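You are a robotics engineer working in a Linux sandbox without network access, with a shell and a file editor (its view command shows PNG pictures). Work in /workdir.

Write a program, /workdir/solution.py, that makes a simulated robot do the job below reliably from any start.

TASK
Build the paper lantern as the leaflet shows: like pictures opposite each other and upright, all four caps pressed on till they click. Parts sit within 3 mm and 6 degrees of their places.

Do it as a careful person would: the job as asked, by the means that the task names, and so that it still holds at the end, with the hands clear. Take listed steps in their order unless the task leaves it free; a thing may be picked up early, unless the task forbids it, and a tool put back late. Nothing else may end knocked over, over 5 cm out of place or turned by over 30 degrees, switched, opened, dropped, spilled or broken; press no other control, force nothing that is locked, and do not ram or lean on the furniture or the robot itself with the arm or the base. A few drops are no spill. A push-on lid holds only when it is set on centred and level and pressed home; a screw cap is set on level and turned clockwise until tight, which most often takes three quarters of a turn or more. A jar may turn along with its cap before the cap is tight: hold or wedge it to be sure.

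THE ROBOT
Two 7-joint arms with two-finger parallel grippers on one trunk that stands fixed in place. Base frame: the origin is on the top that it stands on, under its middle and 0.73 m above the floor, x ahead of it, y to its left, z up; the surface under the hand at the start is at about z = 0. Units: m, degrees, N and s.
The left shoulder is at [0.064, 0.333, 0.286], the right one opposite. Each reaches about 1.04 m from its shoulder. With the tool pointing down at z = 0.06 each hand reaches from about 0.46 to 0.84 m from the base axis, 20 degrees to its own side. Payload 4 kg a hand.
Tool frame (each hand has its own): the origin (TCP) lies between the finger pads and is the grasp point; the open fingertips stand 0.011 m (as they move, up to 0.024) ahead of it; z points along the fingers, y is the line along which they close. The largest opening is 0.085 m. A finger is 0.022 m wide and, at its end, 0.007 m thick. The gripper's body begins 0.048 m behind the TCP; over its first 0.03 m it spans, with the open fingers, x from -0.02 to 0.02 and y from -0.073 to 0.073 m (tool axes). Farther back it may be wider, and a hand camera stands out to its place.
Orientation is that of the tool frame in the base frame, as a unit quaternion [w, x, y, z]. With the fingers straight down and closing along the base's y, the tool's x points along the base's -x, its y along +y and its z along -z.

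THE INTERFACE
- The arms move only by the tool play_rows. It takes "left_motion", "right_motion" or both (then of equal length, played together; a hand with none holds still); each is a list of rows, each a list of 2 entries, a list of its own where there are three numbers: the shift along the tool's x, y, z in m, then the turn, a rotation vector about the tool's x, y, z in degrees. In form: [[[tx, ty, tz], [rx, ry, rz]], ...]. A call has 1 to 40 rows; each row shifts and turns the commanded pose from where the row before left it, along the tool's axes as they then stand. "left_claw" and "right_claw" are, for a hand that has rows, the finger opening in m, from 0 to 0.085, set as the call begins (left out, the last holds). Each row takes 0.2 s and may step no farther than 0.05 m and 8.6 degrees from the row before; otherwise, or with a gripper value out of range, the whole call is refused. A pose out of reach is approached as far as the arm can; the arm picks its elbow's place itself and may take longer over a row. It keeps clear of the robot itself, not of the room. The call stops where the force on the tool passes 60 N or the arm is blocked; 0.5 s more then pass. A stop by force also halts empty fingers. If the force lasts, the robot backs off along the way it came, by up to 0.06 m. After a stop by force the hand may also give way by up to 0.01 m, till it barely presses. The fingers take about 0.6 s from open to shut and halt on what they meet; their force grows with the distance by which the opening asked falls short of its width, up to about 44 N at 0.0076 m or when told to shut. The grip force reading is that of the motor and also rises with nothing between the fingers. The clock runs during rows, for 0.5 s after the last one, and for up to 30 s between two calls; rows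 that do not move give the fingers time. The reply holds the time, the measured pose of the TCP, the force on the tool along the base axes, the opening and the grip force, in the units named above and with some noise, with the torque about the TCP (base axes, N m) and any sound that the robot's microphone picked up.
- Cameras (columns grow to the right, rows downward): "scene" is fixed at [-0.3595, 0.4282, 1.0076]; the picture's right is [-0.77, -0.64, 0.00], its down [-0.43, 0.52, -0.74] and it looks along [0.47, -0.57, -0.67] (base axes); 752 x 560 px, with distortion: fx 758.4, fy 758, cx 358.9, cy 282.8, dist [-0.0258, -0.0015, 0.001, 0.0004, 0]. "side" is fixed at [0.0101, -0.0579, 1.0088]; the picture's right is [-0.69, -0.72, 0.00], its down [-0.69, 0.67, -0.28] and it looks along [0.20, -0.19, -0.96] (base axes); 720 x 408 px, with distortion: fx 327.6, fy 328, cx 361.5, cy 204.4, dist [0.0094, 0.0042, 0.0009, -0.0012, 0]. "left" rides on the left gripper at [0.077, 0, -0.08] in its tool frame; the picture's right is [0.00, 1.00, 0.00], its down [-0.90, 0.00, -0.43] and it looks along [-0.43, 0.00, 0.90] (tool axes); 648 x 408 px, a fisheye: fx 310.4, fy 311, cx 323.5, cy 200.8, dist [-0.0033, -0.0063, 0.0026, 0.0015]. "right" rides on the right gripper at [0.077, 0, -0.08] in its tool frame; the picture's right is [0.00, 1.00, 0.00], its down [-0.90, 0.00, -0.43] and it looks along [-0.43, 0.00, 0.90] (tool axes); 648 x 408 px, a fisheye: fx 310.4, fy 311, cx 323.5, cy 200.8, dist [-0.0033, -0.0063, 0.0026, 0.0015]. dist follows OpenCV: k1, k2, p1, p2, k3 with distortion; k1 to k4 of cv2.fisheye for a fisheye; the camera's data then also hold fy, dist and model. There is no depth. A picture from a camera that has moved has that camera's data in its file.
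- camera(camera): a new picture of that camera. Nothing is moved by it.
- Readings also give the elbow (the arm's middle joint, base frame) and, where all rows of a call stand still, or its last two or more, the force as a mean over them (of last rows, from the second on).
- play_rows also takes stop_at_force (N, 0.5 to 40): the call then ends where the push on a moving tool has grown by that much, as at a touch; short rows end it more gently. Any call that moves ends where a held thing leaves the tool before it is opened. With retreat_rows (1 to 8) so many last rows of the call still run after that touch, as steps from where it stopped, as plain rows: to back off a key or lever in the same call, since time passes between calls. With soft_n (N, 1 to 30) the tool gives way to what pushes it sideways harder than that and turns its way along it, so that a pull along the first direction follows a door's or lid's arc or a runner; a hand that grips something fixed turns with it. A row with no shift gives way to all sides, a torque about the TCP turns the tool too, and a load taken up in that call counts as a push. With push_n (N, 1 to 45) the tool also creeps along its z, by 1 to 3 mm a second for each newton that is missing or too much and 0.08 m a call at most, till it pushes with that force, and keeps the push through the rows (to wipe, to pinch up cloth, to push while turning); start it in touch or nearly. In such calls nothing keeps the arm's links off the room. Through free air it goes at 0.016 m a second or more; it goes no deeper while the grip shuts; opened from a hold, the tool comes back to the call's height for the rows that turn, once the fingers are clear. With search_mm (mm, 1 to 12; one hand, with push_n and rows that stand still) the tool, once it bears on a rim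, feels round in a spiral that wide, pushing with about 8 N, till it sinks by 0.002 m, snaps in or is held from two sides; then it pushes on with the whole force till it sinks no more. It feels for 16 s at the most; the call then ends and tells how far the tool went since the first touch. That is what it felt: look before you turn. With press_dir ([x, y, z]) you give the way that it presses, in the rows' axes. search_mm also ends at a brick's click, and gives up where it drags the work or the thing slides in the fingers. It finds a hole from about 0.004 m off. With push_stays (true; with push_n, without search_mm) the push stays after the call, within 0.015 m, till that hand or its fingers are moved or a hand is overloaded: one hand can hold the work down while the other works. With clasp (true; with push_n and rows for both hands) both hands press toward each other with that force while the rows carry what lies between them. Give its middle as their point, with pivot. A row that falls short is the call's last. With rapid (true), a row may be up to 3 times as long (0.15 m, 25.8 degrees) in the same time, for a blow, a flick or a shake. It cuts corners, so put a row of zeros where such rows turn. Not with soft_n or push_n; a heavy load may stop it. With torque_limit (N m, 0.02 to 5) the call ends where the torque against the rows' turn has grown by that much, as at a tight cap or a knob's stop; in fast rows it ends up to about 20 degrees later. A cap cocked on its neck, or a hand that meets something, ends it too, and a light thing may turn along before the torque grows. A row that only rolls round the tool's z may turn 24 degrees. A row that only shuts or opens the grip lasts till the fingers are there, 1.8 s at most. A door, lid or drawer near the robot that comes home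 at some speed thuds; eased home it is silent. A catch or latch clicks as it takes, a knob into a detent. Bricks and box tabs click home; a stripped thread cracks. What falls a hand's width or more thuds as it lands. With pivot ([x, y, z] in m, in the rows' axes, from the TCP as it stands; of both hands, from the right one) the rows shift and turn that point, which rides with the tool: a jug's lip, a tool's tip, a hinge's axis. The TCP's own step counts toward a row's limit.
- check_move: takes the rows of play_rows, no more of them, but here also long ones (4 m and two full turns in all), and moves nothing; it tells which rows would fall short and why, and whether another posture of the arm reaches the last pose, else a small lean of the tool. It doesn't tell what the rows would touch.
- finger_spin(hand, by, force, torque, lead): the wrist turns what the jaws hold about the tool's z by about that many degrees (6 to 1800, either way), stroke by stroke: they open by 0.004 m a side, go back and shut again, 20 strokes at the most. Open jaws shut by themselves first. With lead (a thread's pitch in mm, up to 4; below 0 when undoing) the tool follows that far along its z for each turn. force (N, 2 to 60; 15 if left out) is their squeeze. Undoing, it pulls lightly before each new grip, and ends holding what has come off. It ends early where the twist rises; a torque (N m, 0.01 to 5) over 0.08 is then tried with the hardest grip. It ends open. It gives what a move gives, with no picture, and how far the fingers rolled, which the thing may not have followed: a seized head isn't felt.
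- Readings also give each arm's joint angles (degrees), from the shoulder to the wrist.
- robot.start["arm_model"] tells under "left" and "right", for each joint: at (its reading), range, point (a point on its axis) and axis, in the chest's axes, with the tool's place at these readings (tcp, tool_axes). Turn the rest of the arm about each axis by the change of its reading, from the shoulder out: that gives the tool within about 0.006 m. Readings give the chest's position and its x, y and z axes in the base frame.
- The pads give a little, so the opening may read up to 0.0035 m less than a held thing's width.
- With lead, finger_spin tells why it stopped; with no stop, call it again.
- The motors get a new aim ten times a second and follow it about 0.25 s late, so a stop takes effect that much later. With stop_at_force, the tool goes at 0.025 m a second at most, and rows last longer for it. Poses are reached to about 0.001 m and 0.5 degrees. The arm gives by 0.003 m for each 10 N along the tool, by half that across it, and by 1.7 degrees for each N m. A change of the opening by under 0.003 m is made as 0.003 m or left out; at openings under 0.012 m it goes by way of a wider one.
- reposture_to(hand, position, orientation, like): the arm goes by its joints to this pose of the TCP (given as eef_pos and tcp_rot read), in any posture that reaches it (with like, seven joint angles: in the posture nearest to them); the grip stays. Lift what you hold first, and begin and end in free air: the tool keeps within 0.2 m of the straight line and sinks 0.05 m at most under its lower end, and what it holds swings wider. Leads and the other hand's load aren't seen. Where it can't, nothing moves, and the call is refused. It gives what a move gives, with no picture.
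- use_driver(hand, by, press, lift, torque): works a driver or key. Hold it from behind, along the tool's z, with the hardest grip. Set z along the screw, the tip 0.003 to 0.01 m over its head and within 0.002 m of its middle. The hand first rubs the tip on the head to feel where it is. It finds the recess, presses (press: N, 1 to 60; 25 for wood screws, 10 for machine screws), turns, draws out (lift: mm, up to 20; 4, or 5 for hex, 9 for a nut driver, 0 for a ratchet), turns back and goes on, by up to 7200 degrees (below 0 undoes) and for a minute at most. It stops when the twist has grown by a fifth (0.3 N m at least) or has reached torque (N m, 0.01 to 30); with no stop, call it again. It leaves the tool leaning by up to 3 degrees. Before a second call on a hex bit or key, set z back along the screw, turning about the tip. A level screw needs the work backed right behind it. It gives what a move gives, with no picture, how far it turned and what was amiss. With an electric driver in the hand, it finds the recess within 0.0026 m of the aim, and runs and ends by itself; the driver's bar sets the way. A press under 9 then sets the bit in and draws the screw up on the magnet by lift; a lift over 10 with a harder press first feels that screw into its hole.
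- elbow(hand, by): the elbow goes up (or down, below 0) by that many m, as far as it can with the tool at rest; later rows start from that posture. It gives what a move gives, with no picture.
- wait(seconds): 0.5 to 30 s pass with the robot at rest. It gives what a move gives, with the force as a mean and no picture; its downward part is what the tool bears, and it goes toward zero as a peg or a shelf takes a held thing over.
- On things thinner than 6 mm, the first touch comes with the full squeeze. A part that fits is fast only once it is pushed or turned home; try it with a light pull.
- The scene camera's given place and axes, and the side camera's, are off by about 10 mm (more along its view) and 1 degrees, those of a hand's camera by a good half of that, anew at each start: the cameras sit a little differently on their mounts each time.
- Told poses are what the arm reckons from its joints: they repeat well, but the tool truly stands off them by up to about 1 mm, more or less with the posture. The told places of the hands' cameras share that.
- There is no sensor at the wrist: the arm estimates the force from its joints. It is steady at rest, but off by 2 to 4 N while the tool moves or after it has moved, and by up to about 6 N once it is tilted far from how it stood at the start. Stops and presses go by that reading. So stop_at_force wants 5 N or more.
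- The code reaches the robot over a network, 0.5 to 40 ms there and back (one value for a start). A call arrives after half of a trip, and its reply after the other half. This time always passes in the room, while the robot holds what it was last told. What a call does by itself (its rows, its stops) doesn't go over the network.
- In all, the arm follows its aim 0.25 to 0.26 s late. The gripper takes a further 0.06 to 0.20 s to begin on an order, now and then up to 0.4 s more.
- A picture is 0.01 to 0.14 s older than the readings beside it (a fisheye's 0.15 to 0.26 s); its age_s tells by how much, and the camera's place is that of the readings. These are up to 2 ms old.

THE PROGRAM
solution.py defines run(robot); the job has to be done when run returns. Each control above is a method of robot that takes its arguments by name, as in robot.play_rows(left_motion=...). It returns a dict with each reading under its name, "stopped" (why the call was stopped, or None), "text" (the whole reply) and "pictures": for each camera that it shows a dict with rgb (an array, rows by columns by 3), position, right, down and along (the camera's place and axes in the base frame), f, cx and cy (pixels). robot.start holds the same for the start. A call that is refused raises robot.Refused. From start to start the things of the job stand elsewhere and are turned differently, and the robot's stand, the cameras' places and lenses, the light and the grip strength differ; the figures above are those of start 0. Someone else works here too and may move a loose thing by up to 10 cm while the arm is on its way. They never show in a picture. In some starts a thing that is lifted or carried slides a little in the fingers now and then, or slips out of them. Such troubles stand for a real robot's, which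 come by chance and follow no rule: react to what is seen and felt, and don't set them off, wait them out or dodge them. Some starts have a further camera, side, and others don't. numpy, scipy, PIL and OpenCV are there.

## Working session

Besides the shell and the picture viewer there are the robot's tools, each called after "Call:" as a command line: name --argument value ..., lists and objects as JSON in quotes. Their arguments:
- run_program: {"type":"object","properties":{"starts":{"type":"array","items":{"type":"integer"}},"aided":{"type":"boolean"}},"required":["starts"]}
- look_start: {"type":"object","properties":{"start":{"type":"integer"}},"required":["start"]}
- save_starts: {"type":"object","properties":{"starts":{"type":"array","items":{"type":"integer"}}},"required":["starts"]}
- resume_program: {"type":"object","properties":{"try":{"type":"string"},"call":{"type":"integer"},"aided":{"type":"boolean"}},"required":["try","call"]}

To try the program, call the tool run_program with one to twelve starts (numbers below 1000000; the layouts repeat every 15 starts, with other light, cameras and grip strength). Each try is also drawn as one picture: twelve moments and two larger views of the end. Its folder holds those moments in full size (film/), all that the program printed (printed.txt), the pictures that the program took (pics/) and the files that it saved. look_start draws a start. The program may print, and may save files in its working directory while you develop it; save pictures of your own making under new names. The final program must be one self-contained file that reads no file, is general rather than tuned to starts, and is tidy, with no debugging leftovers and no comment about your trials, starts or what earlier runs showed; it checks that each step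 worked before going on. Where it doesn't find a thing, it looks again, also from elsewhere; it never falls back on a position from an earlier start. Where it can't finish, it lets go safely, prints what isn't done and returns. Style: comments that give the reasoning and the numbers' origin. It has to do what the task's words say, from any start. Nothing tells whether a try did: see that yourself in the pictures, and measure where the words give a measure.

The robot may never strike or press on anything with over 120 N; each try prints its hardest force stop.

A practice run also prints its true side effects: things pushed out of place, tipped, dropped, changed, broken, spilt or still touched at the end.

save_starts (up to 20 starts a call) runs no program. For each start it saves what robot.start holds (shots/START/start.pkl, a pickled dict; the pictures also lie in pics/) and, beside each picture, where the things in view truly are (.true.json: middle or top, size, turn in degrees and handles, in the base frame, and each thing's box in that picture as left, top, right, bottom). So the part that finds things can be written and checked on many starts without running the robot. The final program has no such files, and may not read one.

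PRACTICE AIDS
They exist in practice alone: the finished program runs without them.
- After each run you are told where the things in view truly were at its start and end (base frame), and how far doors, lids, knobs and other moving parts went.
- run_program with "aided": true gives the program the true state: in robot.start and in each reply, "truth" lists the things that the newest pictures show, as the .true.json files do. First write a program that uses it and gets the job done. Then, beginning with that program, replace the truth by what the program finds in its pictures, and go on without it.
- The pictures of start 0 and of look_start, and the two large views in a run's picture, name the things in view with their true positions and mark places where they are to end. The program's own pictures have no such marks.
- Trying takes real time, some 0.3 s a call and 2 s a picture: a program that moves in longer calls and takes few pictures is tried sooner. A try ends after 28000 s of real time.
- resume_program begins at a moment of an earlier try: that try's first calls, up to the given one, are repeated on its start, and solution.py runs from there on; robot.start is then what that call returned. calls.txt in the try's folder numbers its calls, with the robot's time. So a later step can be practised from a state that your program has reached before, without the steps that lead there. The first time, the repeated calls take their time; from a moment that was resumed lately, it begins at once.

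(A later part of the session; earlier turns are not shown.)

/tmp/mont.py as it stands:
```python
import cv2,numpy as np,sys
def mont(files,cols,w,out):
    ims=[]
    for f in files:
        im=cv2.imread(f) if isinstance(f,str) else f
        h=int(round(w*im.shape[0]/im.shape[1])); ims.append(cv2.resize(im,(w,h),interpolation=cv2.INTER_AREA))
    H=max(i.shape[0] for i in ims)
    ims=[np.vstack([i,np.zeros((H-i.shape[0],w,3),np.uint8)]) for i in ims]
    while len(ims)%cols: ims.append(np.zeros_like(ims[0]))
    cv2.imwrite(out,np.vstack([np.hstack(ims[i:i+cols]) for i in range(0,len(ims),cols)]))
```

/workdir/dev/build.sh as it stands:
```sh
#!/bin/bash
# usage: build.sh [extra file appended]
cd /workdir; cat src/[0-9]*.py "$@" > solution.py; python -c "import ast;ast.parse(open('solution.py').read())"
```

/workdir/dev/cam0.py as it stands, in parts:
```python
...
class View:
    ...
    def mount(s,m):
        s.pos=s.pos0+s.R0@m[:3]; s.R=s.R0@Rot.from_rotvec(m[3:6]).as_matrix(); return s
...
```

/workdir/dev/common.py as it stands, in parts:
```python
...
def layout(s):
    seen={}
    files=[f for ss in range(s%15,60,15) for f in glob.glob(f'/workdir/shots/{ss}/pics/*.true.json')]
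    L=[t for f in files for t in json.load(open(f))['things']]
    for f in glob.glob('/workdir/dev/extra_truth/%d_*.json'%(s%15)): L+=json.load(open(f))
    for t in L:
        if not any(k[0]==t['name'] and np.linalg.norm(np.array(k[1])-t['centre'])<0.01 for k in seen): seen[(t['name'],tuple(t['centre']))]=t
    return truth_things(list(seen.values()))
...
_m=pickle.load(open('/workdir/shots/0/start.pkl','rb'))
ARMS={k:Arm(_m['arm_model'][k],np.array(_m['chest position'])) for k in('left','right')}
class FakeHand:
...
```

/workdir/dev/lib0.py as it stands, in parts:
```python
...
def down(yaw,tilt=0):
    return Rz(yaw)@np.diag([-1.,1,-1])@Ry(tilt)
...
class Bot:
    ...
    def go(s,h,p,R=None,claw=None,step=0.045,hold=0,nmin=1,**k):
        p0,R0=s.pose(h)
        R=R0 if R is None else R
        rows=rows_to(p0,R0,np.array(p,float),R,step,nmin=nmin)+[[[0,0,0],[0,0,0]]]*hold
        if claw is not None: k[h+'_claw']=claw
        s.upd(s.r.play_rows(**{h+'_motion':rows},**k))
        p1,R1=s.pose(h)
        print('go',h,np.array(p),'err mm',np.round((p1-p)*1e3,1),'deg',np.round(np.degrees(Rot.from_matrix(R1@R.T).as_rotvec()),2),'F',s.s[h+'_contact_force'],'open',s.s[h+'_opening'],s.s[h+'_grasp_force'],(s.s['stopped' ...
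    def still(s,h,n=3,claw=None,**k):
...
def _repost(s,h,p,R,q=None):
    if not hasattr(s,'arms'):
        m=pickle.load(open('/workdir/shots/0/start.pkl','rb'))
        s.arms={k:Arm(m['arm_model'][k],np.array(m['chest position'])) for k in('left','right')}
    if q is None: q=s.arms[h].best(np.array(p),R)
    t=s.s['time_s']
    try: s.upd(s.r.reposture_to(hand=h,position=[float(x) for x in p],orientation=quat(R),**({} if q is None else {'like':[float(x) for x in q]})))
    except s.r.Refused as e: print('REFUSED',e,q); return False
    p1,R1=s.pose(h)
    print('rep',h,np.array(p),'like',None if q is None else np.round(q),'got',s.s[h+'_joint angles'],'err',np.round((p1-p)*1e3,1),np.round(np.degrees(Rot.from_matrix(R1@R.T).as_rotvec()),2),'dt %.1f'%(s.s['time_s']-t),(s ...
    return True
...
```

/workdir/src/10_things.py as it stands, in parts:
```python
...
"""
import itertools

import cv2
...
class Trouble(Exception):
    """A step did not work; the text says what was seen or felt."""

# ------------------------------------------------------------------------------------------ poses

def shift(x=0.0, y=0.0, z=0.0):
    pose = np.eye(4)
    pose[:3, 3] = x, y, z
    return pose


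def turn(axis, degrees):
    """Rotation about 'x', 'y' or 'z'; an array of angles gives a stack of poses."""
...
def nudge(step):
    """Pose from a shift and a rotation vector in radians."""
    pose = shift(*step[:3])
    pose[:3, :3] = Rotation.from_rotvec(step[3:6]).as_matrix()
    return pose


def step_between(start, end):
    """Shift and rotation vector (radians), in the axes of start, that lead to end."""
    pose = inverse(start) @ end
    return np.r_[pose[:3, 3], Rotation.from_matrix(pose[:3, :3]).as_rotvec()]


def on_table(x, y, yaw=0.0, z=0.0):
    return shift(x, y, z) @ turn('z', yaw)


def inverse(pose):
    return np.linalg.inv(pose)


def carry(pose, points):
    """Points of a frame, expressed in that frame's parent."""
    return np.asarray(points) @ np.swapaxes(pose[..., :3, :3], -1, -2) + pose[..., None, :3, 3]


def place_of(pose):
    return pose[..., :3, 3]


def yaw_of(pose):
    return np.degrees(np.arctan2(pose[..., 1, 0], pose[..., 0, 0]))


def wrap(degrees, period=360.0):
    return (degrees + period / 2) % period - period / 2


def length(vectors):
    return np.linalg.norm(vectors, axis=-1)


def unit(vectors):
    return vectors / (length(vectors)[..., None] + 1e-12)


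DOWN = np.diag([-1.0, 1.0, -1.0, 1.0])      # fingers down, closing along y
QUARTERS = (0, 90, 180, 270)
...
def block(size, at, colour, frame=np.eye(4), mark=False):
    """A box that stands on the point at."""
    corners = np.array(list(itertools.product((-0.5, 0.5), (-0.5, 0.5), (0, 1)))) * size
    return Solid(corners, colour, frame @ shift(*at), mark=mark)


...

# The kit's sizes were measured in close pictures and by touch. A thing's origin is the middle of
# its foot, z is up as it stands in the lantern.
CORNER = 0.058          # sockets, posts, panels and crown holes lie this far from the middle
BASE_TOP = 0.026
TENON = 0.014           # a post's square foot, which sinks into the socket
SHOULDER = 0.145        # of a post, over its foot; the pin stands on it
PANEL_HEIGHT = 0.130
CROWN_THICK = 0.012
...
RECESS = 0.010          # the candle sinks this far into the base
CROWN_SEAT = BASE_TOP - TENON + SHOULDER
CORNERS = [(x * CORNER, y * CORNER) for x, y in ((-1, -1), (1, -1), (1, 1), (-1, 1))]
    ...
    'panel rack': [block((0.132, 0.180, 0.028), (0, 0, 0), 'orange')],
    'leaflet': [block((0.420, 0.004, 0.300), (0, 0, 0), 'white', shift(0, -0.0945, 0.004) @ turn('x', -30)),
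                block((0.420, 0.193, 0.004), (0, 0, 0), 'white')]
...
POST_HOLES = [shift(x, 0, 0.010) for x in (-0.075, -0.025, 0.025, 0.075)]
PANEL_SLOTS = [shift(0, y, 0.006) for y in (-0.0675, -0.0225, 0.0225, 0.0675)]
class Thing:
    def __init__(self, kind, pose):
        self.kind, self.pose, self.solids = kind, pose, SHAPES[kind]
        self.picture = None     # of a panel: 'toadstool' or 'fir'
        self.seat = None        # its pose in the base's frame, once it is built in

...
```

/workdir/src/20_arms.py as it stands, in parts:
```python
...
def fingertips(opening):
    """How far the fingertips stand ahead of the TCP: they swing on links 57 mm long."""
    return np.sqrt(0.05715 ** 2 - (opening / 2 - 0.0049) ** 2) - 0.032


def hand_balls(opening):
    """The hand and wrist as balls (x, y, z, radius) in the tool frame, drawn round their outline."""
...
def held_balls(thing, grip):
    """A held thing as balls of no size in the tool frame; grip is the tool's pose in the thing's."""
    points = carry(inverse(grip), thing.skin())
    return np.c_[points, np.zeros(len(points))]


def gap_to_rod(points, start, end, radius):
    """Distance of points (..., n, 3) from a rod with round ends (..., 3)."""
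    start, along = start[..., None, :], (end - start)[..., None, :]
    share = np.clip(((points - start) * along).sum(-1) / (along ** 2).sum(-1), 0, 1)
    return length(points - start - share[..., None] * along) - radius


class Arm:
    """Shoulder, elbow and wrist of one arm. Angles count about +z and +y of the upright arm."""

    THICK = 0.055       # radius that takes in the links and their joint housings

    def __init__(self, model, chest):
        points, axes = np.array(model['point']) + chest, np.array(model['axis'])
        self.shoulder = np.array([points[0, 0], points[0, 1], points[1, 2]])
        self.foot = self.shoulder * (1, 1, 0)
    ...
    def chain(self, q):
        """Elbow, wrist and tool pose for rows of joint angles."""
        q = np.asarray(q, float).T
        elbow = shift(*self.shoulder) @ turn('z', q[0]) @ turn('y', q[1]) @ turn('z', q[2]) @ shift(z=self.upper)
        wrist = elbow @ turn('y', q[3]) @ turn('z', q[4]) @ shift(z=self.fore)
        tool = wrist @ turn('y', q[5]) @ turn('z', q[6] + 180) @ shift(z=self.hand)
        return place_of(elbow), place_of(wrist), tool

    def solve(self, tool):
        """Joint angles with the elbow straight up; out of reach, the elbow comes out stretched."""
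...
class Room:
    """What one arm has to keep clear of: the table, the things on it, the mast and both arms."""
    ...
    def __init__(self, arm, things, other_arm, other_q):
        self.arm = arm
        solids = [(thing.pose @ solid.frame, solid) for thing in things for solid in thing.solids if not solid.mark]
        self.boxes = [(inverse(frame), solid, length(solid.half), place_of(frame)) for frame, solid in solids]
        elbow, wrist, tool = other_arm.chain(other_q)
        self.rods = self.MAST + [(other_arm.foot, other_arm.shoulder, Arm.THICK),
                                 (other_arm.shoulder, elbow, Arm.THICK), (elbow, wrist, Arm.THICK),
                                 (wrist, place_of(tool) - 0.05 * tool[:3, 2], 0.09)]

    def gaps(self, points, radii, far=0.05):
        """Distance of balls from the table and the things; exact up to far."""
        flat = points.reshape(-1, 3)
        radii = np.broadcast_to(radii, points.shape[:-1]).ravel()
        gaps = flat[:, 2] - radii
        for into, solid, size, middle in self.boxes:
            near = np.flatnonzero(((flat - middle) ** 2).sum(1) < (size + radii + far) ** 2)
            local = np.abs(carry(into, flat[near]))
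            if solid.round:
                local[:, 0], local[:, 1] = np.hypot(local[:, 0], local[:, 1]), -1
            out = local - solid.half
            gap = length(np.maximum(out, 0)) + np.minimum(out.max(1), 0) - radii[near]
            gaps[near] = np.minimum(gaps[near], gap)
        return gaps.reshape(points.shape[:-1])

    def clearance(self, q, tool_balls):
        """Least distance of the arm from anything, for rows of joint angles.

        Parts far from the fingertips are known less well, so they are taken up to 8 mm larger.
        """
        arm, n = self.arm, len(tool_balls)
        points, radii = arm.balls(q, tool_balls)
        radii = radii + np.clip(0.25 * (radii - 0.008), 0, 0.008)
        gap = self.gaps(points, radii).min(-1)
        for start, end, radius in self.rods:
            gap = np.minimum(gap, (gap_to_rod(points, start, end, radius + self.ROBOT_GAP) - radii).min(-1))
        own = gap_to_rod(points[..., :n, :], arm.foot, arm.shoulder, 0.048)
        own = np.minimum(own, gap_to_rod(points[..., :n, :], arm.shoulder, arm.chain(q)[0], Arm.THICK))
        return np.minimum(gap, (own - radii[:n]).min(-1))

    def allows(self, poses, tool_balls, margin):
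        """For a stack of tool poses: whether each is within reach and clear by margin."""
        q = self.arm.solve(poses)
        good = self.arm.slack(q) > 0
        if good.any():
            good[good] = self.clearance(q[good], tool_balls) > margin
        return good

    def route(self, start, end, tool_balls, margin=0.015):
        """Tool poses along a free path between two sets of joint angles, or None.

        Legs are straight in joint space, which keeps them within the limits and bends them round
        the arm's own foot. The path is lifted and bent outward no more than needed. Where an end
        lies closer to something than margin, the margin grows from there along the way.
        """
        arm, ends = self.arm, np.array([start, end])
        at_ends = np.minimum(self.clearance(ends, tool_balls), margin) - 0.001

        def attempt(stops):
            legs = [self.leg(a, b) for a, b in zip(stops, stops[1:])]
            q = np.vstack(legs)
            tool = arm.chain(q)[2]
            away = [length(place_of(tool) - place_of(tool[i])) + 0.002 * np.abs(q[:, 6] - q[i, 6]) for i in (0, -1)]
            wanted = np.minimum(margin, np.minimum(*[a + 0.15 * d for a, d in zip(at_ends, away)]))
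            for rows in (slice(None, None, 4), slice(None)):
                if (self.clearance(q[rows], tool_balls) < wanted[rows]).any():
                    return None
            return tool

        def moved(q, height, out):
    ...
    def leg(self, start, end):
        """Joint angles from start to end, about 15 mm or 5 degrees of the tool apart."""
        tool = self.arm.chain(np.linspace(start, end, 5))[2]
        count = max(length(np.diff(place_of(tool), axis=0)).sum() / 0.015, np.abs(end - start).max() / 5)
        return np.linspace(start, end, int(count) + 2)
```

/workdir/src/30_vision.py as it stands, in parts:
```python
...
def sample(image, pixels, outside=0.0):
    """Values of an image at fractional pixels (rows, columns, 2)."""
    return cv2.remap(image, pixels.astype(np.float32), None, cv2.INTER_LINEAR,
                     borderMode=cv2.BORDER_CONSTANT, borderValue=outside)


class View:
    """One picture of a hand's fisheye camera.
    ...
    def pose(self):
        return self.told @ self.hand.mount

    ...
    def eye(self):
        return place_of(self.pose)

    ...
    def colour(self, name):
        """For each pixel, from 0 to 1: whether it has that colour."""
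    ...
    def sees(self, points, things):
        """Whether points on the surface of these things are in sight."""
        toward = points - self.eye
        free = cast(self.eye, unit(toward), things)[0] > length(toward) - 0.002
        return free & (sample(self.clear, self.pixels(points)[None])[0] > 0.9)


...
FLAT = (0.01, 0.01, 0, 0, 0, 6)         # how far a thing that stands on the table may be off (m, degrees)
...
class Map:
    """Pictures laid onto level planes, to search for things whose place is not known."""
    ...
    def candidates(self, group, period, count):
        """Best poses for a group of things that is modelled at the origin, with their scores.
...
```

```bash
cd /workdir; python - <<'E'
s=open('src/10_things.py').read()
s=s.replace("""    'leaflet': [""","""    'paper box': [block((0.215, 0.155, 0.025), (0, 0, 0), 'white')],
    'leaflet': [""")
open('src/10_things.py','w').write(s)
E
cat > src/40_plans.py <<'E'
# -------------------------------------------------------------------------------- choosing a grip

class Handling:
    """How one kind of part is held and put in."""

    def __init__(self, width, spots, yaws, standoff, entry, twins):
        self.width = width          # between the pads
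        self.spots = spots          # where the middle of the pads' last 22 mm may lie, best first
        self.yaws = yaws            # directions in which the fingers may close on it
        self.standoff = standoff    # the hand looks from so far behind the grip, clear of the part
        self.entry = entry          # how far it slides into its seat
        self.twins = [turn('z', yaw) for yaw in twins]      # turns that leave it the same
        self.opening = width + 0.022


ROUND = range(0, 360, 30)
HANDLING = {
    'candle': Handling(0.040, [shift(z=0.034)], ROUND, 0.075, RECESS, ROUND),
    'post': Handling(0.020, [shift(z=0.123)], QUARTERS, 0.080, TENON, [0]),
    'panel': Handling(0.005, [shift(x, 0, 0.110) for x in (0, -0.015, 0.015)], (0, 180), 0.075, PANEL_HEIGHT + 0.001,
                      (0, 180)),
    'crown': Handling(0.030, [turn('z', a) @ shift(x, 0.061, 0.006) for x in (0, -0.012, 0.012) for a in QUARTERS],
                      (0, 180), 0.075, 0.024, QUARTERS),
    'cap': Handling(0.022, [shift(z=0.008)], ROUND, 0.055, 0.012, ROUND),
}
HOVER = 0.015       # a part waits so far over the mouth of its seat, and is lifted so far over what held it


def grips(thing):
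    """Tool poses in the thing's frame that grip it as it lies, and how awkward each is.

    The hand may lean about the line that the fingers close along; that keeps the pads flat on the
    part and brings places near the arm's foot or far from it within reach.
    """
    handling, found, costs = HANDLING[thing.kind], [], []
    pad = fingertips(handling.width) - 0.011
    corners = [(x, y, pad + 0.011) for x in (-0.011, 0.011) for y in (-handling.width / 2, handling.width / 2)]
    for spot, yaw, lean in itertools.product(handling.spots, handling.yaws, range(-180, 180, 15)):
        tool = thing.pose @ spot @ turn('z', yaw) @ DOWN @ turn('y', lean) @ shift(z=-pad)
        rise = max(0, 0.002 - carry(tool, corners)[:, 2].min())         # fingertips stay off the table
        if tool[2, 2] < -0.2 and abs(tool[2, 1]) < 0.75 and rise < 0.0125:
            found.append(inverse(thing.pose) @ shift(z=rise) @ tool)
            costs.append(np.degrees(np.arccos(-tool[2, 2].clip(-1, 1))) + 600 * abs((inverse(spot) @ shift())[0, 3]))
    return np.array(found).reshape(-1, 4, 4), np.array(costs)


def way_in(tool, handling, rise):
    """The straight moves at a grip or a release: backed off, there, and risen with the part."""
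    return np.stack([tool @ shift(z=-handling.standoff), tool @ shift(z=-handling.standoff / 2), tool,
                     shift(z=rise / 2) @ tool, shift(z=rise) @ tool], -3)


def lift_height(thing):
    """How far a thing has to go straight up to come free of what it stands in."""
    if thing.seat is not None:
        return HANDLING[thing.kind].entry + HOVER
    return {'post': TENON, 'panel': 0.022}.get(thing.kind, 0.01) + HOVER


def transfers(room, thing, goals, entry):
    """Ways for one arm to bring a thing to one of the goal poses: (cost, grip, goal), best first.

    room must not hold the thing itself. Both ends are tested here, the path between them is not.
    """
    handling, arm = HANDLING[thing.kind], room.arm
    balls = hand_balls(handling.opening)
    held, costs = grips(thing)
    picks = way_in(thing.pose @ held, handling, lift_height(thing))
    itself = gaps_to([thing], carry(picks[:, :3], balls[:, :3]), balls[:, 3]).min((1, 2)) > 0.001
    good = itself & room.allows(picks, balls, 0.001).all(1)
    held, costs, picks = held[good], costs[good], arm.solve(picks[good])
    tools = np.array(goals)[:, None] @ held
    ends = way_in(tools, handling, entry + HOVER)
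    q = arm.solve(ends)
    slack = np.minimum(arm.slack(q).min(-1), arm.slack(picks).min(-1))
    travel = np.abs(q[..., -1, :] - picks[:, -1]) @ (0.03, 0, 0, 0, 0.05, 0, 0.04)
    costs = costs + np.degrees(np.arccos(-tools[..., 2, 2].clip(-1, 1))) + travel + 1.5 * np.maximum(0, 12 - slack)
    order = [np.unravel_index(i, costs.shape) for i in np.argsort(costs, axis=None) if slack.flat[i] > 0]
    balls = hand_balls(handling.width + 0.014)
    for first in range(0, len(order), 40):
        batch = order[first:first + 40]
        for at, clear in zip(batch, room.allows(np.array([ends[at] for at in batch]), balls, 0.001).all(1)):
            if clear:
                yield costs[at], held[at[1]], goals[at[0]]


E
python - <<'E'
s=open('/workdir/src/20_arms.py').read()
old=s[s.index("    def gaps(self"):s.index("    def clearance(")]
s=s.replace(old,"")
s=s.replace("""        self.arm = arm
        solids = [(thing.pose @ solid.frame, solid) for thing in things for solid in thing.solids if not solid.mark]
        self.boxes = [(inverse(frame), solid, length(solid.half), place_of(frame)) for frame, solid in solids]
""","""        self.arm, self.things = arm, things
""")
s=s.replace("gap = self.gaps(points, radii).min(-1)","gap = gaps_to(self.things, points, radii).min(-1)")
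s=s.replace("class Arm:",'''def gaps_to(things, points, radii, far=0.04):
    """Distance of balls from the table and the things; exact up to far."""
    flat, radii = points.reshape(-1, 3), np.broadcast_to(radii, points.shape[:-1]).ravel()
    gaps = flat[:, 2] - radii
    low = np.flatnonzero(gaps < 0.3 + far)
    for thing in things:
        near = low[length(flat[low] - thing.place) < thing.radius + radii[low] + far]
        for solid in thing.solids if len(near) else ():
            if not solid.mark:
                local = np.abs(carry(inverse(thing.pose @ solid.frame), flat[near]))
                if solid.round:
                    local[:, 0], local[:, 1] = np.hypot(local[:, 0], local[:, 1]), -1
                out = local - solid.half
                gap = length(np.maximum(out, 0)) + np.minimum(out.max(1), 0) - radii[near]
                gaps[near] = np.minimum(gaps[near], gap)
    return gaps.reshape(points.shape[:-1])


class Arm:''')
s=s.replace("""        points, radii = arm.balls(q, tool_balls)
        radii = radii + np.clip(0.25 * (radii - 0.008), 0, 0.008)
""","""        points, radii = arm.balls(q.reshape(-1, 7), tool_balls)
        radii = radii + np.clip(0.25 * (radii - 0.008), 0, 0.008)
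""")
s=s.replace("arm.shoulder, arm.chain(q)[0], Arm.THICK))","arm.shoulder, points[:, n + 5], Arm.THICK))")
s=s.replace("own = gap_to_rod(points[..., :n, :]","own = gap_to_rod(points[:, :n]").replace("gap_to_rod(points[..., :n, :]","gap_to_rod(points[:, :n]")
s=s.replace("return np.minimum(gap, (own - radii[:n]).min(-1))","return np.minimum(gap, (own - radii[:n]).min(-1)).reshape(q.shape[:-1])")
open('/workdir/src/20_arms.py','w').write(s)
s=open('/workdir/src/10_things.py').read()
s=s.replace("""        self.picture = None ""","""        self.radius = max(length(solid.points).max() for solid in self.solids)
        self.picture = None """)
open('/workdir/src/10_things.py','w').write(s)
E
dev/build.sh; mkdir -p dev/extra_truth; cat >> dev/common.py <<'E'
def full_layout(s):
    T=layout(s)
    if not any(t.kind=='panel rack' for t in T):
        P=[t for t in T if t.kind=='panel']; c=np.mean([p.place for p in P],0); T.append(Thing('panel rack',on_table(c[0],c[1],yaw_of(P[0].pose))))
    return T
PARK={'left':np.array([70,5,0,75,0,100,0.]),'right':np.array([-70,5,0,75,0,100,0.])}
E
cat > /tmp/feas.py <<'E'
import sys; sys.path.insert(0,'/workdir/dev')
from common import *
def seats():
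    yield 'candle',None,[shift(z=BASE_TOP-RECESS)]
    yield 'post',None,[turn('z',a)@shift(-CORNER,-CORNER,BASE_TOP-TENON) for a in QUARTERS]
    yield 'panel','toadstool',[turn('z',a)@shift(0,-CORNER,BASE_TOP) for a in (0,180)]
    yield 'panel','fir',[turn('z',a)@shift(0,-CORNER,BASE_TOP) for a in (90,270)]
    yield 'crown',None,[shift(z=CROWN_SEAT)]
    yield 'cap',None,[shift(x,y,CROWN_SEAT+CROWN_THICK) for x,y in CORNERS]
def lean(T): return np.degrees(np.arccos(-T[2,2].clip(-1,1)))
for s in map(int,sys.argv[1:]):
    T=full_layout(s); base=[t for t in T if t.kind=='base'][0]; out=f'{s:2d}'; t0=time.time()
    for kind,pic,S in seats():
        out+=f' | {pic or kind}'
        while S:
            best=[]
            loose=[t for t in T if t.kind==kind and t.picture==pic and t.seat is None]
            for th in loose:
                for h,o in(('left','right'),('right','left')):
                    room=Room(ARMS[h],[t for t in T if t is not th],ARMS[o],PARK[o])
                    goals=[base.pose@x@tw for x in S for tw in HANDLING[kind].twins]
                    r=next(transfers(room,th,goals,HANDLING[kind].entry),None)
                    if r: best.append((r[0],h,th,r[1],r[2],room))
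            if best:
                c,h,th,g,goal,room=min(best,key=lambda b:b[0])
                a=ARMS[h].solve(shift(z=lift_height(th))@th.pose@g); b=ARMS[h].solve(shift(z=HANDLING[kind].entry+HOVER)@goal@g)
                p=room.route(a,b,np.vstack([hand_balls(HANDLING[kind].width),held_balls(th,g)]))
                out+=' %s%d%s'%(h[0].upper(),lean(goal@g),'' if p is not None else '!route')
            else:
                th=loose[0]; goal=base.pose@S[0]; out+=' NONE'
            i=np.argmin([length(place_of(base.pose@x)-place_of(goal)) for x in S]); th.seat=S.pop(i); th.pose=goal
    print(out,'%.0fs'%(time.time()-t0),flush=True)
E
(python /tmp/feas.py 0 1 2 3 4 5 6 7 > /tmp/f1 2>&1 & python /tmp/feas.py 8 9 10 11 12 13 14 > /tmp/f2 2>&1; wait); cat /tmp/f1 /tmp/f2
```

```text
 0 | candle L0 | post R0 R0 R0 R0 | toadstool L0 L0 | fir L0 L0 | crown R14 | cap L14 R29 R29 R45!route 13s
 1 | candle L0 | post R0 R0 R0 R0 | toadstool L0 R0 | fir L0 L0 | crown R14 | cap L0 R0 L0 R14 11s
 2 | candle R0 | post L0 L0 L0 L0 | toadstool R0 R0 | fir R0 L0 | crown L0 | cap L0 L0 L0 L14 12s
 3 | candle R0 | post R0 L0 L0 R0 | toadstool R0 R0 | fir R0 R0 | crown L0 | cap L0 L0 L0 R0 10s
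 4 | candle L14 | post R0 R0 R14 R59!route | toadstool L0 L0 | fir L0 L14 | crown R14 | cap L0 L14 R29 R45 14s
 5 | candle R0 | post L0 L0 L0 L0 | toadstool R0 L0 | fir L0 L0 | crown L0 | cap R0 L0 R0 L14 12s
 6 | candle L0 | post L0 L0 R0 L0 | toadstool R0 R0 | fir R0 R0 | crown R0 | cap L0 R0 R0 L0 11s
 7 | candle R29 | post L0 L0 R0 L0 | toadstool R0 L0 | fir R0 R0 | crown L0 | cap R0 L0 R0 L14 15s
 8 | candle L0 | post R0 R0 R14 NONE | toadstool L0 L0 | fir L0 L14 | crown R0 | cap L0 R0 L29 R29!route 13s
 9 | candle R0 | post L0 R0 L0 R0 | toadstool R0 L0 | fir L0 R0 | crown R0 | cap R0 R0 L0 R14 11s
10 | candle L0 | post R0 R0 R0 R0 | toadstool R0 L0 | fir R0 L0 | crown R14 | cap L0 L0 R29!route R45 15s
11 | candle R0 | post L0 R0 R0 L0 | toadstool R0 R0 | fir R0 R0 | crown R0 | cap R0 R0 R0 R14 10s
12 | candle R14 | post R0 R0 R0 R0 | toadstool R0 L0 | fir R0 R0 | crown R0 | cap L0!route R0 L14 R29!route 16s
13 | candle R0 | post L0 L0 L0 L0 | toadstool R0 R0 | fir R0 R0 | crown L0 | cap R0 R0 L0 R0 11s
14 | candle R0 | post R0 L0 L0 L0 | toadstool R0 R0 | fir R0 R0 | crown L0 | cap R0 R0 L14 L14 15s
```

```bash
cd /workdir; python - <<'E'
s=open('src/20_arms.py').read()
s=s.replace('''"""Tool poses along a free path between two sets of joint angles, or None.''','''"""A free path between two sets of joint angles, as legs of tool poses, or None.''')
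s=s.replace("""                    return None
            return tool
""","""                    return None
            return [arm.chain(leg)[2] for leg in legs]
""")
open('src/20_arms.py','w').write(s)
s=open('src/10_things.py').read()
s=s.replace("import itertools\n","import heapq\nimport itertools\n")
s=s.replace('''

# ------------------------------------------------------------------------------------------ poses
''','''

class OutOfReach(Trouble):
    """A move was not begun, as no path was found or the arm could not follow it."""


# ------------------------------------------------------------------------------------------ poses
''')
s=s.replace('''def wrap(''','''def lean_of(tool):
    """Degrees between the fingers and straight down."""
    return np.degrees(np.arccos(np.clip(-tool[..., 2, 2], -1, 1)))


def apart(first, second):
    """Distance and angle between two poses."""
    step = step_between(first, second)
    return length(step[:3]), np.degrees(length(step[3:]))


def wrap(''')
open('src/10_things.py','w').write(s)
s=open('src/40_plans.py').read()
s=s.replace("np.degrees(np.arccos(-tool[2, 2].clip(-1, 1)))","lean_of(tool)").replace("np.degrees(np.arccos(-tools[..., 2, 2].clip(-1, 1)))","lean_of(tools)")
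open('src/40_plans.py','w').write(s)
E
cat > src/50_hands.py <<'E'
# ----------------------------------------------------------------------------------------- moving

STILL = [[0, 0, 0], [0, 0, 0]]
FULLY_OPEN = 0.085


def spaced(poses, pace, twist=8.0):
    """Poses along a path, evenly spaced at no more than pace and twist, without its start."""
    steps = np.array([step_between(a, b) for a, b in zip(poses, poses[1:])])
    effort = np.maximum(length(steps[:, :3]) / pace, np.degrees(length(steps[:, 3:])) / twist) + 1e-9
    marks = np.r_[0, np.cumsum(effort)]
    at = np.interp(np.linspace(0, marks[-1], int(marks[-1]) + 2)[1:], marks, np.arange(len(marks)))
    whole = np.minimum(at.astype(int), len(steps) - 1)
    return [poses[i] @ nudge(steps[i] * share) for i, share in zip(whole, at - whole)]


def rows_through(poses):
    steps = [step_between(a, b) for a, b in zip(poses, poses[1:])]
    return [[step[:3].tolist(), np.degrees(step[3:]).tolist()] for step in steps]


class Hand:
    """One arm with its gripper and camera."""

    def __init__(self, cell, side):
        self.cell, self.side = cell, side
        self.arm = Arm(cell.robot.start['arm_model'][side], np.array(cell.robot.start['chest position']))
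        self.outward = np.sign(self.arm.foot[1])
        self.mount, self.doubt = np.eye(4), 0.008       # the camera's error, and what may be left of it
        self.held = self.grip = None                    # the thing in the fingers, the tool's pose in its frame

    def reading(self, name):
        return self.cell.readings[f'{self.side}_{name}']

    @property
    def tool(self):
        pose = shift(*self.reading('eef_pos'))
        pose[:3, :3] = Rotation.from_quat(np.roll(self.reading('tcp_rot'), -1)).as_matrix()
        return pose

    @property
    def joints(self):
        return np.array(self.reading('joint angles')) * self.arm.signs

    @property
    def other(self):
        return next(hand for hand in self.cell.hands if hand is not self)

    def raised(self, swing, roll=0.0):
        """A posture with the fingers 0.45 m up, well over the leaflet, the tallest thing."""
        return np.array([swing, 5, 0, 75, 0, 100, roll], float)

    @property
    def parked(self):
        return self.raised(75 * self.outward)

    def room(self, without=(), planning=False):
        """This arm's surroundings; for planning ahead, the other arm counts as parked."""
        things = [thing for thing in self.cell.things if thing is not self.held and thing not in without]
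        return Room(self.arm, things, self.other.arm, self.other.parked if planning else self.other.joints)

    def balls(self):
        """The whole arm as it stands."""
        own = hand_balls(self.reading('opening'))
        points, radii = self.arm.balls(self.joints, own)
        points[:len(own)] = carry(self.tool, own[:, :3])
        column = np.c_[np.linspace(self.arm.foot, self.arm.shoulder, 9), np.full(9, 0.048)]
        return np.vstack([np.c_[points, radii], column])

    def look(self):
        picture = self.cell.robot.camera(camera=self.side)['pictures'][self.side]
        mast = [np.c_[np.linspace(a, b, 30), np.full(30, radius)] for a, b, radius in Room.MAST]
        return View(picture, self, np.vstack([self.balls(), self.other.balls(), *mast]))

    # -------------------------------------------------------------------------------- rows

    def play(self, rows, opening=None, **guards):
        """Plays rows and tells whether they were stopped. A held thing has to be there afterwards."""
        for first in range(0, len(rows), 40):
            claw = {} if opening is None else {f'{self.side}_claw': float(np.clip(opening, 0, FULLY_OPEN))}
            reply = self.cell.call('play_rows', **{f'{self.side}_motion': rows[first:first + 40]}, **claw, **guards)
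            if self.held is not None:
                self.held.pose = self.tool @ inverse(self.grip)
                if 'left the tool' in (reply['stopped'] or '') or not self.holds(self.held):
                    thing, self.held = self.held, None
                    self.cell.lose(thing)
                    raise Trouble(f'the {thing.kind} slipped out of the {self.side} hand')
            if reply['stopped']:
                return True
        return False

    def holds(self, thing):
        """The pads give by up to 3.5 mm, and the motor must be pressing."""
        width = HANDLING[thing.kind].width
        return max(0.0008, width - 0.005) < self.reading('opening') < width + 0.004 and self.reading('grasp_force') > 6

    def set_fingers(self, opening):
        self.play([STILL] * 2, opening)

    def straight(self, target, pace=0.03):
        if self.play(rows_through([self.tool, *spaced([self.tool, target], pace)])):
            raise Trouble(f'the {self.side} hand was stopped: {self.cell.readings["stopped"]}')

    def settle(self, target):
        """Goes to a pose close by, and takes out what the joints' friction leaves over."""
        for _ in range(4):
            distance, angle = apart(self.tool, target)
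            if distance < 0.00035 and angle < 0.25:
                break
            self.straight(target, 0.015)

    def feel(self, target, force):
        """Goes toward a pose slowly, and tells whether it was stopped by a touch."""
        return self.play(rows_through([self.tool, *spaced([self.tool, target], 0.005)]), stop_at_force=force)

    def can_follow(self, poses):
        """Asks the robot whether it can take the tool through these poses from where it is."""
        poses = [self.tool, *poses]
        reply = self.cell.robot.check_move(**{f'{self.side}_motion': rows_through(poses)})
        return 'every row is in reach' in reply['text']

    # -------------------------------------------------------------------------------- paths

    def posture(self):
        """The elbow-up posture for the tool's present pose, its roll counted as the wrist stands."""
        q = self.arm.solve(self.tool)
        q[6] = self.joints[6] + wrap(q[6] - self.joints[6])
        return q

    def travel(self, target, opening=None):
        """Takes the tool to a pose along a free path; the fingers open or shut on the way."""
        balls = hand_balls(self.reading('opening'))
        if opening is not None:
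            balls = np.vstack([balls, hand_balls(opening)])
        if self.held is not None:
            balls = np.vstack([balls, held_balls(self.held, self.grip)])
        legs = self.room().route(self.posture(), self.arm.solve(target), balls)
        if legs is None:
            raise OutOfReach(f'no free path for the {self.side} hand')
        legs[0][0], legs[-1][-1] = self.tool, target
        if not self.can_follow(thinned(np.vstack(legs))):
            raise OutOfReach(f'the {self.side} arm cannot follow its path')
        # The motors lag, so the tool rests for a row between legs rather than cut the corner.
        pace = 0.045 if self.held is None else 0.03
        rows = [row for leg in legs for row in rows_through([leg[0], *spaced(leg, pace)]) + [STILL]]
        if self.play(rows, opening) or apart(self.tool, target)[0] > 0.012:
            raise Trouble(f'the {self.side} hand did not arrive: {self.cell.readings["stopped"]}')

    def reposture(self, q):
        """Goes by the joints to a raised posture; this undoes the drift of the elbow in rows."""
        tool = self.arm.chain(q)[2]
        self.cell.call('reposture_to', hand=self.side, position=place_of(tool).tolist(),
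                       orientation=np.roll(Rotation.from_matrix(tool[:3, :3]).as_quat(), 1).tolist(),
                       like=(q * self.arm.signs).tolist())

    def rise(self):
        """Takes the hand up to where it may move by its joints, as that can sink by 0.05 m."""
        if self.tool[2, 3] > 0.36 and lean_of(self.tool) < 35:
            return
        q = self.posture()
        for swing, roll in itertools.product((0, -25, 25), (q[6], 0.7 * q[6])):
            try:
                return self.travel(self.arm.chain(self.raised(np.clip(q[0] + swing, -150, 150), roll))[2])
            except OutOfReach:
                continue
        self.straight(shift(z=0.37 - self.tool[2, 3]) @ self.tool)

    def park(self):
        if np.abs(self.joints - self.parked).max() > 10:
            self.rise()
            self.reposture(self.parked)

    def go(self, target, opening=None):
        """Takes the empty hand to a pose, by way of a fresh posture if the present one does not serve."""
        self.other.park()
        if abs(self.joints[2]) < 45:
            try:
                return self.travel(target, opening)
            except OutOfReach:
                pass
        q = self.arm.solve(target)
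        self.rise()
        self.reposture(self.raised(np.clip(q[0] * self.outward, -70, 150) * self.outward, q[6]))
        self.travel(target, opening)

    def view_of(self, target, distance, slant=0.0, bearing=0.0, roll=None):
        """A picture of a point with the fingers aimed at it, as nearly as the arm can from the
        wished side: slant degrees off the vertical, toward bearing, with the wrist at roll.
        """
        self.other.park()
        grid = np.array([(s, b, r, d) for s in (0, 12, 24, 36, 48) for b in (ROUND if s else [0])
                         for r in ROUND for d in (distance, distance + 0.06)], float)
        back = np.tile(np.eye(4), (len(grid), 1, 1))
        back[:, 2, 3] = -grid[:, 3]
        poses = shift(*target) @ turn('z', grid[:, 1]) @ turn('y', grid[:, 0]) @ turn('z', grid[:, 2]) @ DOWN @ back
        q = self.arm.solve(poses)
        wished = (turn('z', bearing) @ turn('y', slant))[:3, 2]
        costs = np.degrees(np.arccos(np.clip(-poses[:, :3, 2] @ wished, -1, 1))) + 200 * (grid[:, 3] - distance)
        costs += 0.03 * np.abs(q[:, 6] - self.joints[6]) if roll is None else 0.4 * np.abs(q[:, 6] - roll)
        costs += np.maximum(0, 10 - self.arm.slack(q))
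        poses = poses[np.argsort(costs)]
        for pose in poses[self.room().allows(poses, hand_balls(FULLY_OPEN), 0.02)][:6]:
            try:
                self.go(pose, FULLY_OPEN)
                return self.steady_look()
            except OutOfReach:
                continue
        return None

    def steady_look(self):
        """A picture is up to 0.26 s older than its pose, so the arm first comes to rest."""
        self.play([STILL])
        return self.look()


def thinned(poses, count=30):
    """No more than count poses of a path, its end among them."""
    return list(poses[np.unique(np.linspace(0, len(poses) - 1, count + 1).round().astype(int))[1:]])


E
cat > src/60_cell.py <<'E'
# ------------------------------------------------------------------------------- knowing the table

def modelled(kind, pose=np.eye(4)):
    """A thing at a pose; a rack comes with its four parts."""
    parts = {'post rack': ('post', POST_HOLES), 'panel rack': ('panel', PANEL_SLOTS)}.get(kind, (None, []))
    return [Thing(kind, pose)] + [Thing(parts[0], pose @ place) for place in parts[1]]


def groove_signs(views, post, things):
    """For the post's faces toward +x, +y, -x and -y: how much darker the middle is, and how well seen."""
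    sums, weights = np.zeros(4), np.zeros(4)
    heights = np.linspace(0.06, SHOULDER - 0.006, 14)
    for view, (number, yaw) in itertools.product(views, enumerate(QUARTERS)):
        face = post.pose @ turn('z', yaw)
        toward = carry(inverse(face), [view.eye])[0]
        facing = toward[0] / np.hypot(*toward[:2])
        points = carry(face, [(0.01, y, z) for z in heights for y in (-0.0066, 0, 0.0066)])
        seen = view.sees(points, things).reshape(-1, 3).all(1)
        if facing > 0.4 and toward[0] > 0.035 and seen.sum() > 2:
            light = np.log(sample(view.image, view.pixels(points).reshape(-1, 3, 2)).mean(-1)[seen])
            weight = facing ** 2 * seen.sum() * toward[0] / length(toward - (0, 0, 0.1)) ** 2
            sums[number] += weight * np.median(light[:, ::2].min(1) - light[:, 1])
            weights[number] += weight
    return sums / np.maximum(weights, 1e-9), weights


def picture_on(views, panel, things):
    """Which picture a panel shows, or None if too little of it is in sight."""
    paper = np.array([(x, 0, z) for x in np.linspace(-0.036, 0.036, 13) for z in np.linspace(0.03, 0.115, 15)])
    counts = {'toadstool': 0.0, 'fir': 0.0}
    for view in views:
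        toward = unit(carry(inverse(panel.pose), [view.eye])[0] - (0, 0, 0.07))
        points = carry(panel.pose, paper + (0, 0.0025 * np.sign(toward[1]), 0))
        pixels = view.pixels(points[view.sees(points, things)])[None]
        if abs(toward[1]) > 0.15 and pixels.size:
            for name in counts:
                counts[name] += sample(view.colour(name), pixels).sum()
    best = max(counts, key=counts.get)
    return best if counts[best] > 6 and counts[best] > 0.8 * sum(counts.values()) else None


class Cell:
    """The robot and what it knows of the table."""

    def __init__(self, robot):
        self.robot, self.readings, self.heard = robot, robot.start, []
        self.hands = [Hand(self, side) for side in ('left', 'right')]
        self.things, self.lost, self.overview = [], [], []

    def call(self, control, **arguments):
        try:
            self.readings = getattr(self.robot, control)(**arguments)
        except self.robot.Refused as refusal:
            raise OutOfReach(f'{control} was refused: {refusal}') from None
        self.heard += [line for line in self.readings['text'].splitlines() if line.startswith('heard')]
        return self.readings

    def all(self, kind):
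        return [thing for thing in self.things if thing.kind == kind]

    @property
    def base(self):
        return self.all('base')[0]

    @property
    def lantern(self):
        """The base and what is built into it."""
        return [self.base] + [thing for thing in self.things if thing.seat is not None]

    def lose(self, thing):
        """Takes a thing out of the model until it is found again."""
        thing.seat = None
        self.things.remove(thing)
        self.lost.append(thing)

    def nearest_hands(self, place):
        """The hands, the one first that has the place nearer to the middle of its reach."""
        return sorted(self.hands, key=lambda hand: abs(length((place - hand.arm.foot)[:2]) - 0.42))

    # ------------------------------------------------------------------------------ first look

    def sweep(self, radius=0.36, swings=(-62, -20, 25, 70)):
        """Overhead pictures round the foot of each arm; the long side of a picture lies outward."""
        views = []
        for hand in self.hands:
            for swing in swings:
                try:
                    hand.go(shift(*hand.arm.foot) @ turn('z', swing * hand.outward) @ shift(radius, 0, 0.43)
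                            @ turn('z', 90) @ DOWN @ turn('y', 20), FULLY_OPEN)
                except OutOfReach:
                    continue
                views.append(hand.steady_look())
        return [view for view in views if view.useful]

    def search(self, kind, count, views, period=0, cell=0.004, least=0.5, needs=0.5):
        """Adds up to count things of a kind to the model: the likeliest whose outlines are there."""
        found = []
        places = Map(views, self.things, (0.3, 0), 0.9, cell).candidates(modelled(kind), period, 2 * count + 1)
        for pose, score in places:
            group = modelled(kind, pose)
            if score > least:
                share, points = fit(views, [(group, FLAT)], self.things + group)[0]
                if share > needs and points > 10:
                    found.append((score * share, group))
        for _, group in sorted(found, key=lambda entry: -entry[0]):
            if count and all(length(group[0].place - thing.place) > 0.018 for thing in self.all(kind)):
                self.things += group
                count -= 1

    def survey(self):
        """Finds everything. Large things come first: they calibrate the cameras for the small ones."""
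        for hand in self.hands:
            hand.rise()
        for hand in sorted(self.hands, key=lambda hand: -hand.tool[1, 3] * hand.outward):
            hand.park()
        wanted = {'leaflet': 1, 'panel rack': 1, 'post rack': 1, 'base': 1, 'crown': 1, 'candle': 1, 'cap': 4}
        for sweep in ((), (0.5, (-40, 0, 45, 90)), (0.27, (-70, -35, 5, 50, 110))):
            self.overview += self.sweep(*sweep)
            for kind, period, cell in (('leaflet', 360, 0.012), ('panel rack', 180, 0.006), ('post rack', 180, 0.006),
                                       ('base', 90, 0.006), ('crown', 90, 0.006), ('paper box', 180, 0.008)):
                if not self.all(kind):
                    self.search(kind, 1, self.overview, period, cell, needs=0.25)
            if all(self.all(kind) for kind in ('leaflet', 'panel rack', 'post rack', 'base')):
                if self.hands[0].doubt > 0.005:
                    self.calibrate()
                for kind in ('candle', 'cap'):
                    self.search(kind, wanted[kind] - len(self.all(kind)), self.overview)
            missing = [kind for kind, count in wanted.items() if len(self.all(kind)) < count]
            if not missing:
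                return
        raise Trouble('not found: ' + ', '.join(missing))

    def calibrate(self):
        """Finds how the cameras really sit on the hands.

        Rolling the wrist swings a mount's error round while the things stay put, which tells the
        two apart; two distances tell a shift of the camera from a tilt.
        """
        flat = [([thing], FLAT) for thing in self.all('base') + self.all('crown')]
        racks = [([thing for thing in self.things if thing.kind in (kind + ' rack', kind)], FLAT)
                 for kind in ('post', 'panel')]
        fit(self.overview, flat + racks, self.things, 10, self.hands)
        for hand in self.hands[::-1]:
            target = self.base.place + (0, 0, BASE_TOP)
            views = [hand.view_of(target, distance, roll=roll) for distance, roll in
                     ((0.27, 130), (0.13, 135), (0.13, 45), (0.13, -45), (0.13, -135), (0.27, -50))]
            views = [view for view in views if view is not None]
            for reach in (12, 5):
                fit(views + [view for view in self.overview if view.hand is hand], flat, self.things, reach, [hand])
            hand.doubt = 0.003
            self.overview += views
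        fit(self.overview, flat + racks, self.things, 6)

    def inspect(self, kind, read):
        """Looks at a rack from its sides until read tells that all of its parts are known."""
        rack, views = self.all(kind + ' rack')[0], []
        sides = (45, 225, 135, 315) if kind == 'post' else (90, 270, 60, 240)
        for hand, side in itertools.product(self.nearest_hands(rack.place), sides):
            view = hand.view_of(rack.place + (0, 0, 0.11), 0.14, 30, yaw_of(rack.pose) + side)
            if view is not None:
                views.append(view)
                fit(views, [([rack] + self.all(kind), FLAT)], self.things)
            if len(views) > 1:
                fit(views, [([part], IN_RACK[kind]) for part in self.all(kind)], self.things, 6)
                if all([read(views, part) for part in self.all(kind)]):
                    return
        raise Trouble(f'could not tell the {kind}s apart')

    def read_grooves(self, views, post):
        """Turns the model of a post so that its grooves face its own +x and +y."""
        signs, weights = groove_signs(views, post, self.things)
        votes = np.clip(signs / GROOVE_DARK - 1, -1, 1) * weights / (weights + 5)
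        scores = votes + np.roll(votes, -1)
        post.pose = post.pose @ turn('z', 90 * scores.argmax())
        return np.diff(np.sort(scores))[-1] > 0.5

    def read_picture(self, views, panel):
        panel.picture = picture_on(views, panel, self.things)
        return panel.picture is not None


GROOVE_DARK = 0.12      # half of what a groove is darker than the wood beside it, as a logarithm
IN_RACK = {'post': (0.001, 0.001, 0, 0.7, 0.7, 2), 'panel': (0.002, 0.001, 0, 2, 0, 0.7)}       # their play


E
cat > dev/trace.py <<'E'


# ===== development tracing =====
import pickle as _pk, time as _tm, sys as _sys
np.set_printoptions(precision=3, suppress=True, linewidth=220)
_LOG = {'shots': [], 'truth': None, 't0': _tm.time()}
def _wrap(cls, name, after):
    f = getattr(cls, name)
    def g(*a, **k):
        r = f(*a, **k); after(r, *a, **k); return r
    setattr(cls, name, g)
class _Spy:
    def __init__(s, r): s.r = r; s.start = r.start; s.Refused = r.Refused; s.n = 0; s.last = r.start
    def __getattr__(s, name):
        def f(**k):
            s.n += 1
            try: r = getattr(s.r, name)(**k)
            except s.r.Refused as e: print('  REFUSED', name, e); raise
            if r.get('truth'): _LOG['truth'] = r['truth']
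            if name == 'camera':
                d = dict(r['pictures'][k['camera']]); cell = _LOG.get('cell')
                d.update(cam=k['camera'], truth=r.get('truth'), n=s.n, state={a: b for a, b in s.last.items() if a not in ('pictures', 'truth', 'text')},
                         tag=_sys._getframe(3).f_code.co_name + '/' + _sys._getframe(4).f_code.co_name,
                         things=[(t.kind, t.pose.copy(), t.picture, t.seat) for t in cell.things], mounts=[h.mount.copy() for h in cell.hands],
                         held=[None if h.held is None else cell.things.index(h.held) for h in cell.hands])
                d.pop('rgb'); d['file'] = 'pics/%03d_%s.png' % (s.n, k['camera']); _LOG['shots'].append(d)
            elif name == 'check_move':
                if 'every row is in reach' not in r['text']: print('  [%d] CHECK' % s.n, r['text'][:420].replace('\n', ' | '), 'joints', s.last[list(k)[0].split('_')[0] + '_joint angles'])
            else:
                s.last = r
                ex = [l[:110] for l in r['text'].split('\n') if not l.startswith(('left_', 'right_', 'chest', 'time_s', 'stopped'))]
                if r['stopped'] or ex:
                    h = k.get('hand') or list(k)[0].split('_')[0]
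                    print('  [%d] %s' % (s.n, name), (r['stopped'] or '')[:60], ex, r[h + '_eef_pos'], 'F', r[h + '_contact_force'], r[h + '_opening'], r[h + '_grasp_force'])
            return r
        return f
_wrap(Cell, '__init__', lambda r, s, robot: _LOG.update(cell=s))
_NAMES = {'base': 'base', 'candle': 'candle', 'post': 'grooved', 'panel': ' panel', 'crown': 'crown', 'cap': 'cap', 'leaflet': 'leaflet', 'panel rack': 'panel rack'}
def _vs(t):
    L = [x for x in _LOG['truth'] or [] if _NAMES.get(t.kind, '?') in x['name']]
    if not L: return ''
    x = min(L, key=lambda x: length(np.array(x['centre']) - t.middle))
    per = {'base': 90, 'crown': 90, 'post': 360, 'leaflet': 360, 'cap': 1, 'candle': 1}.get(t.kind, 180)
    return 'vs truth %s mm %.1f deg tilt %s %s' % (((t.middle - x['centre']) * 1e3).round(1), wrap(yaw_of(t.pose) - x['yaw'], per), x['tilt'], x['name'].split()[0] if t.kind == 'panel' else '')
_fit = fit
def fit(views, groups, things, *a, **k):
    old = [g[0].pose.copy() for g, _ in groups]
    r = _fit(views, groups, things, *a, **k)
    who = _sys._getframe(1).f_code.co_name
    if who not in ('search', 'inspect'):
        for (g, _), o, (sh, n) in zip(groups, old, r):
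            d = step_between(o, g[0].pose)
            print('    [%d] fit %s %s(%d) v%d share %.2f/%d moved %s %s %s' % (_LOG['spy'].n, who, g[0].kind, len(g), len(views), sh, n, (d[:3] * 1e3).round(1), np.degrees(d[3:]).round(1), _vs(g[0])))
    return r
def _after_cal(r, s):
    for h in s.hands: m = step_between(np.eye(4), h.mount); print('  mount', h.side, m[:3] * 1e3, np.degrees(m[3:]))
_wrap(Cell, 'calibrate', _after_cal)
_run = run
def run(robot):
    _LOG['spy'] = _Spy(robot)
    try: _run(_LOG['spy'])
    finally:
        _pk.dump(dict(shots=_LOG['shots'], truth=_LOG['truth']), open('shots.pkl', 'wb'))
        print('real time %.0f s, cpu %.0f s' % (_tm.time() - _LOG['t0'], _tm.process_time())); print(' ' * 3000)
E
cat > /tmp/run1.py <<'E'
def run(robot):
    cell = Cell(robot)
    cell.survey()
    for t in cell.things: print(t.kind, t.place, yaw_of(t.pose).round(1))
    def rg(views, post):
        print('grooves', len(views), *groove_signs(views, post, cell.things)); return cell.read_grooves(views, post)
    cell.inspect('post', rg)
    cell.inspect('panel', cell.read_picture)
    _LOG['truth'] = robot.camera(camera='scene')['truth']
    for t in cell.things: print(t.kind, t.picture, t.place, yaw_of(t.pose).round(1), _vs(t))
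E
dev/build.sh /tmp/run1.py dev/trace.py
```

```text
(no output)
```

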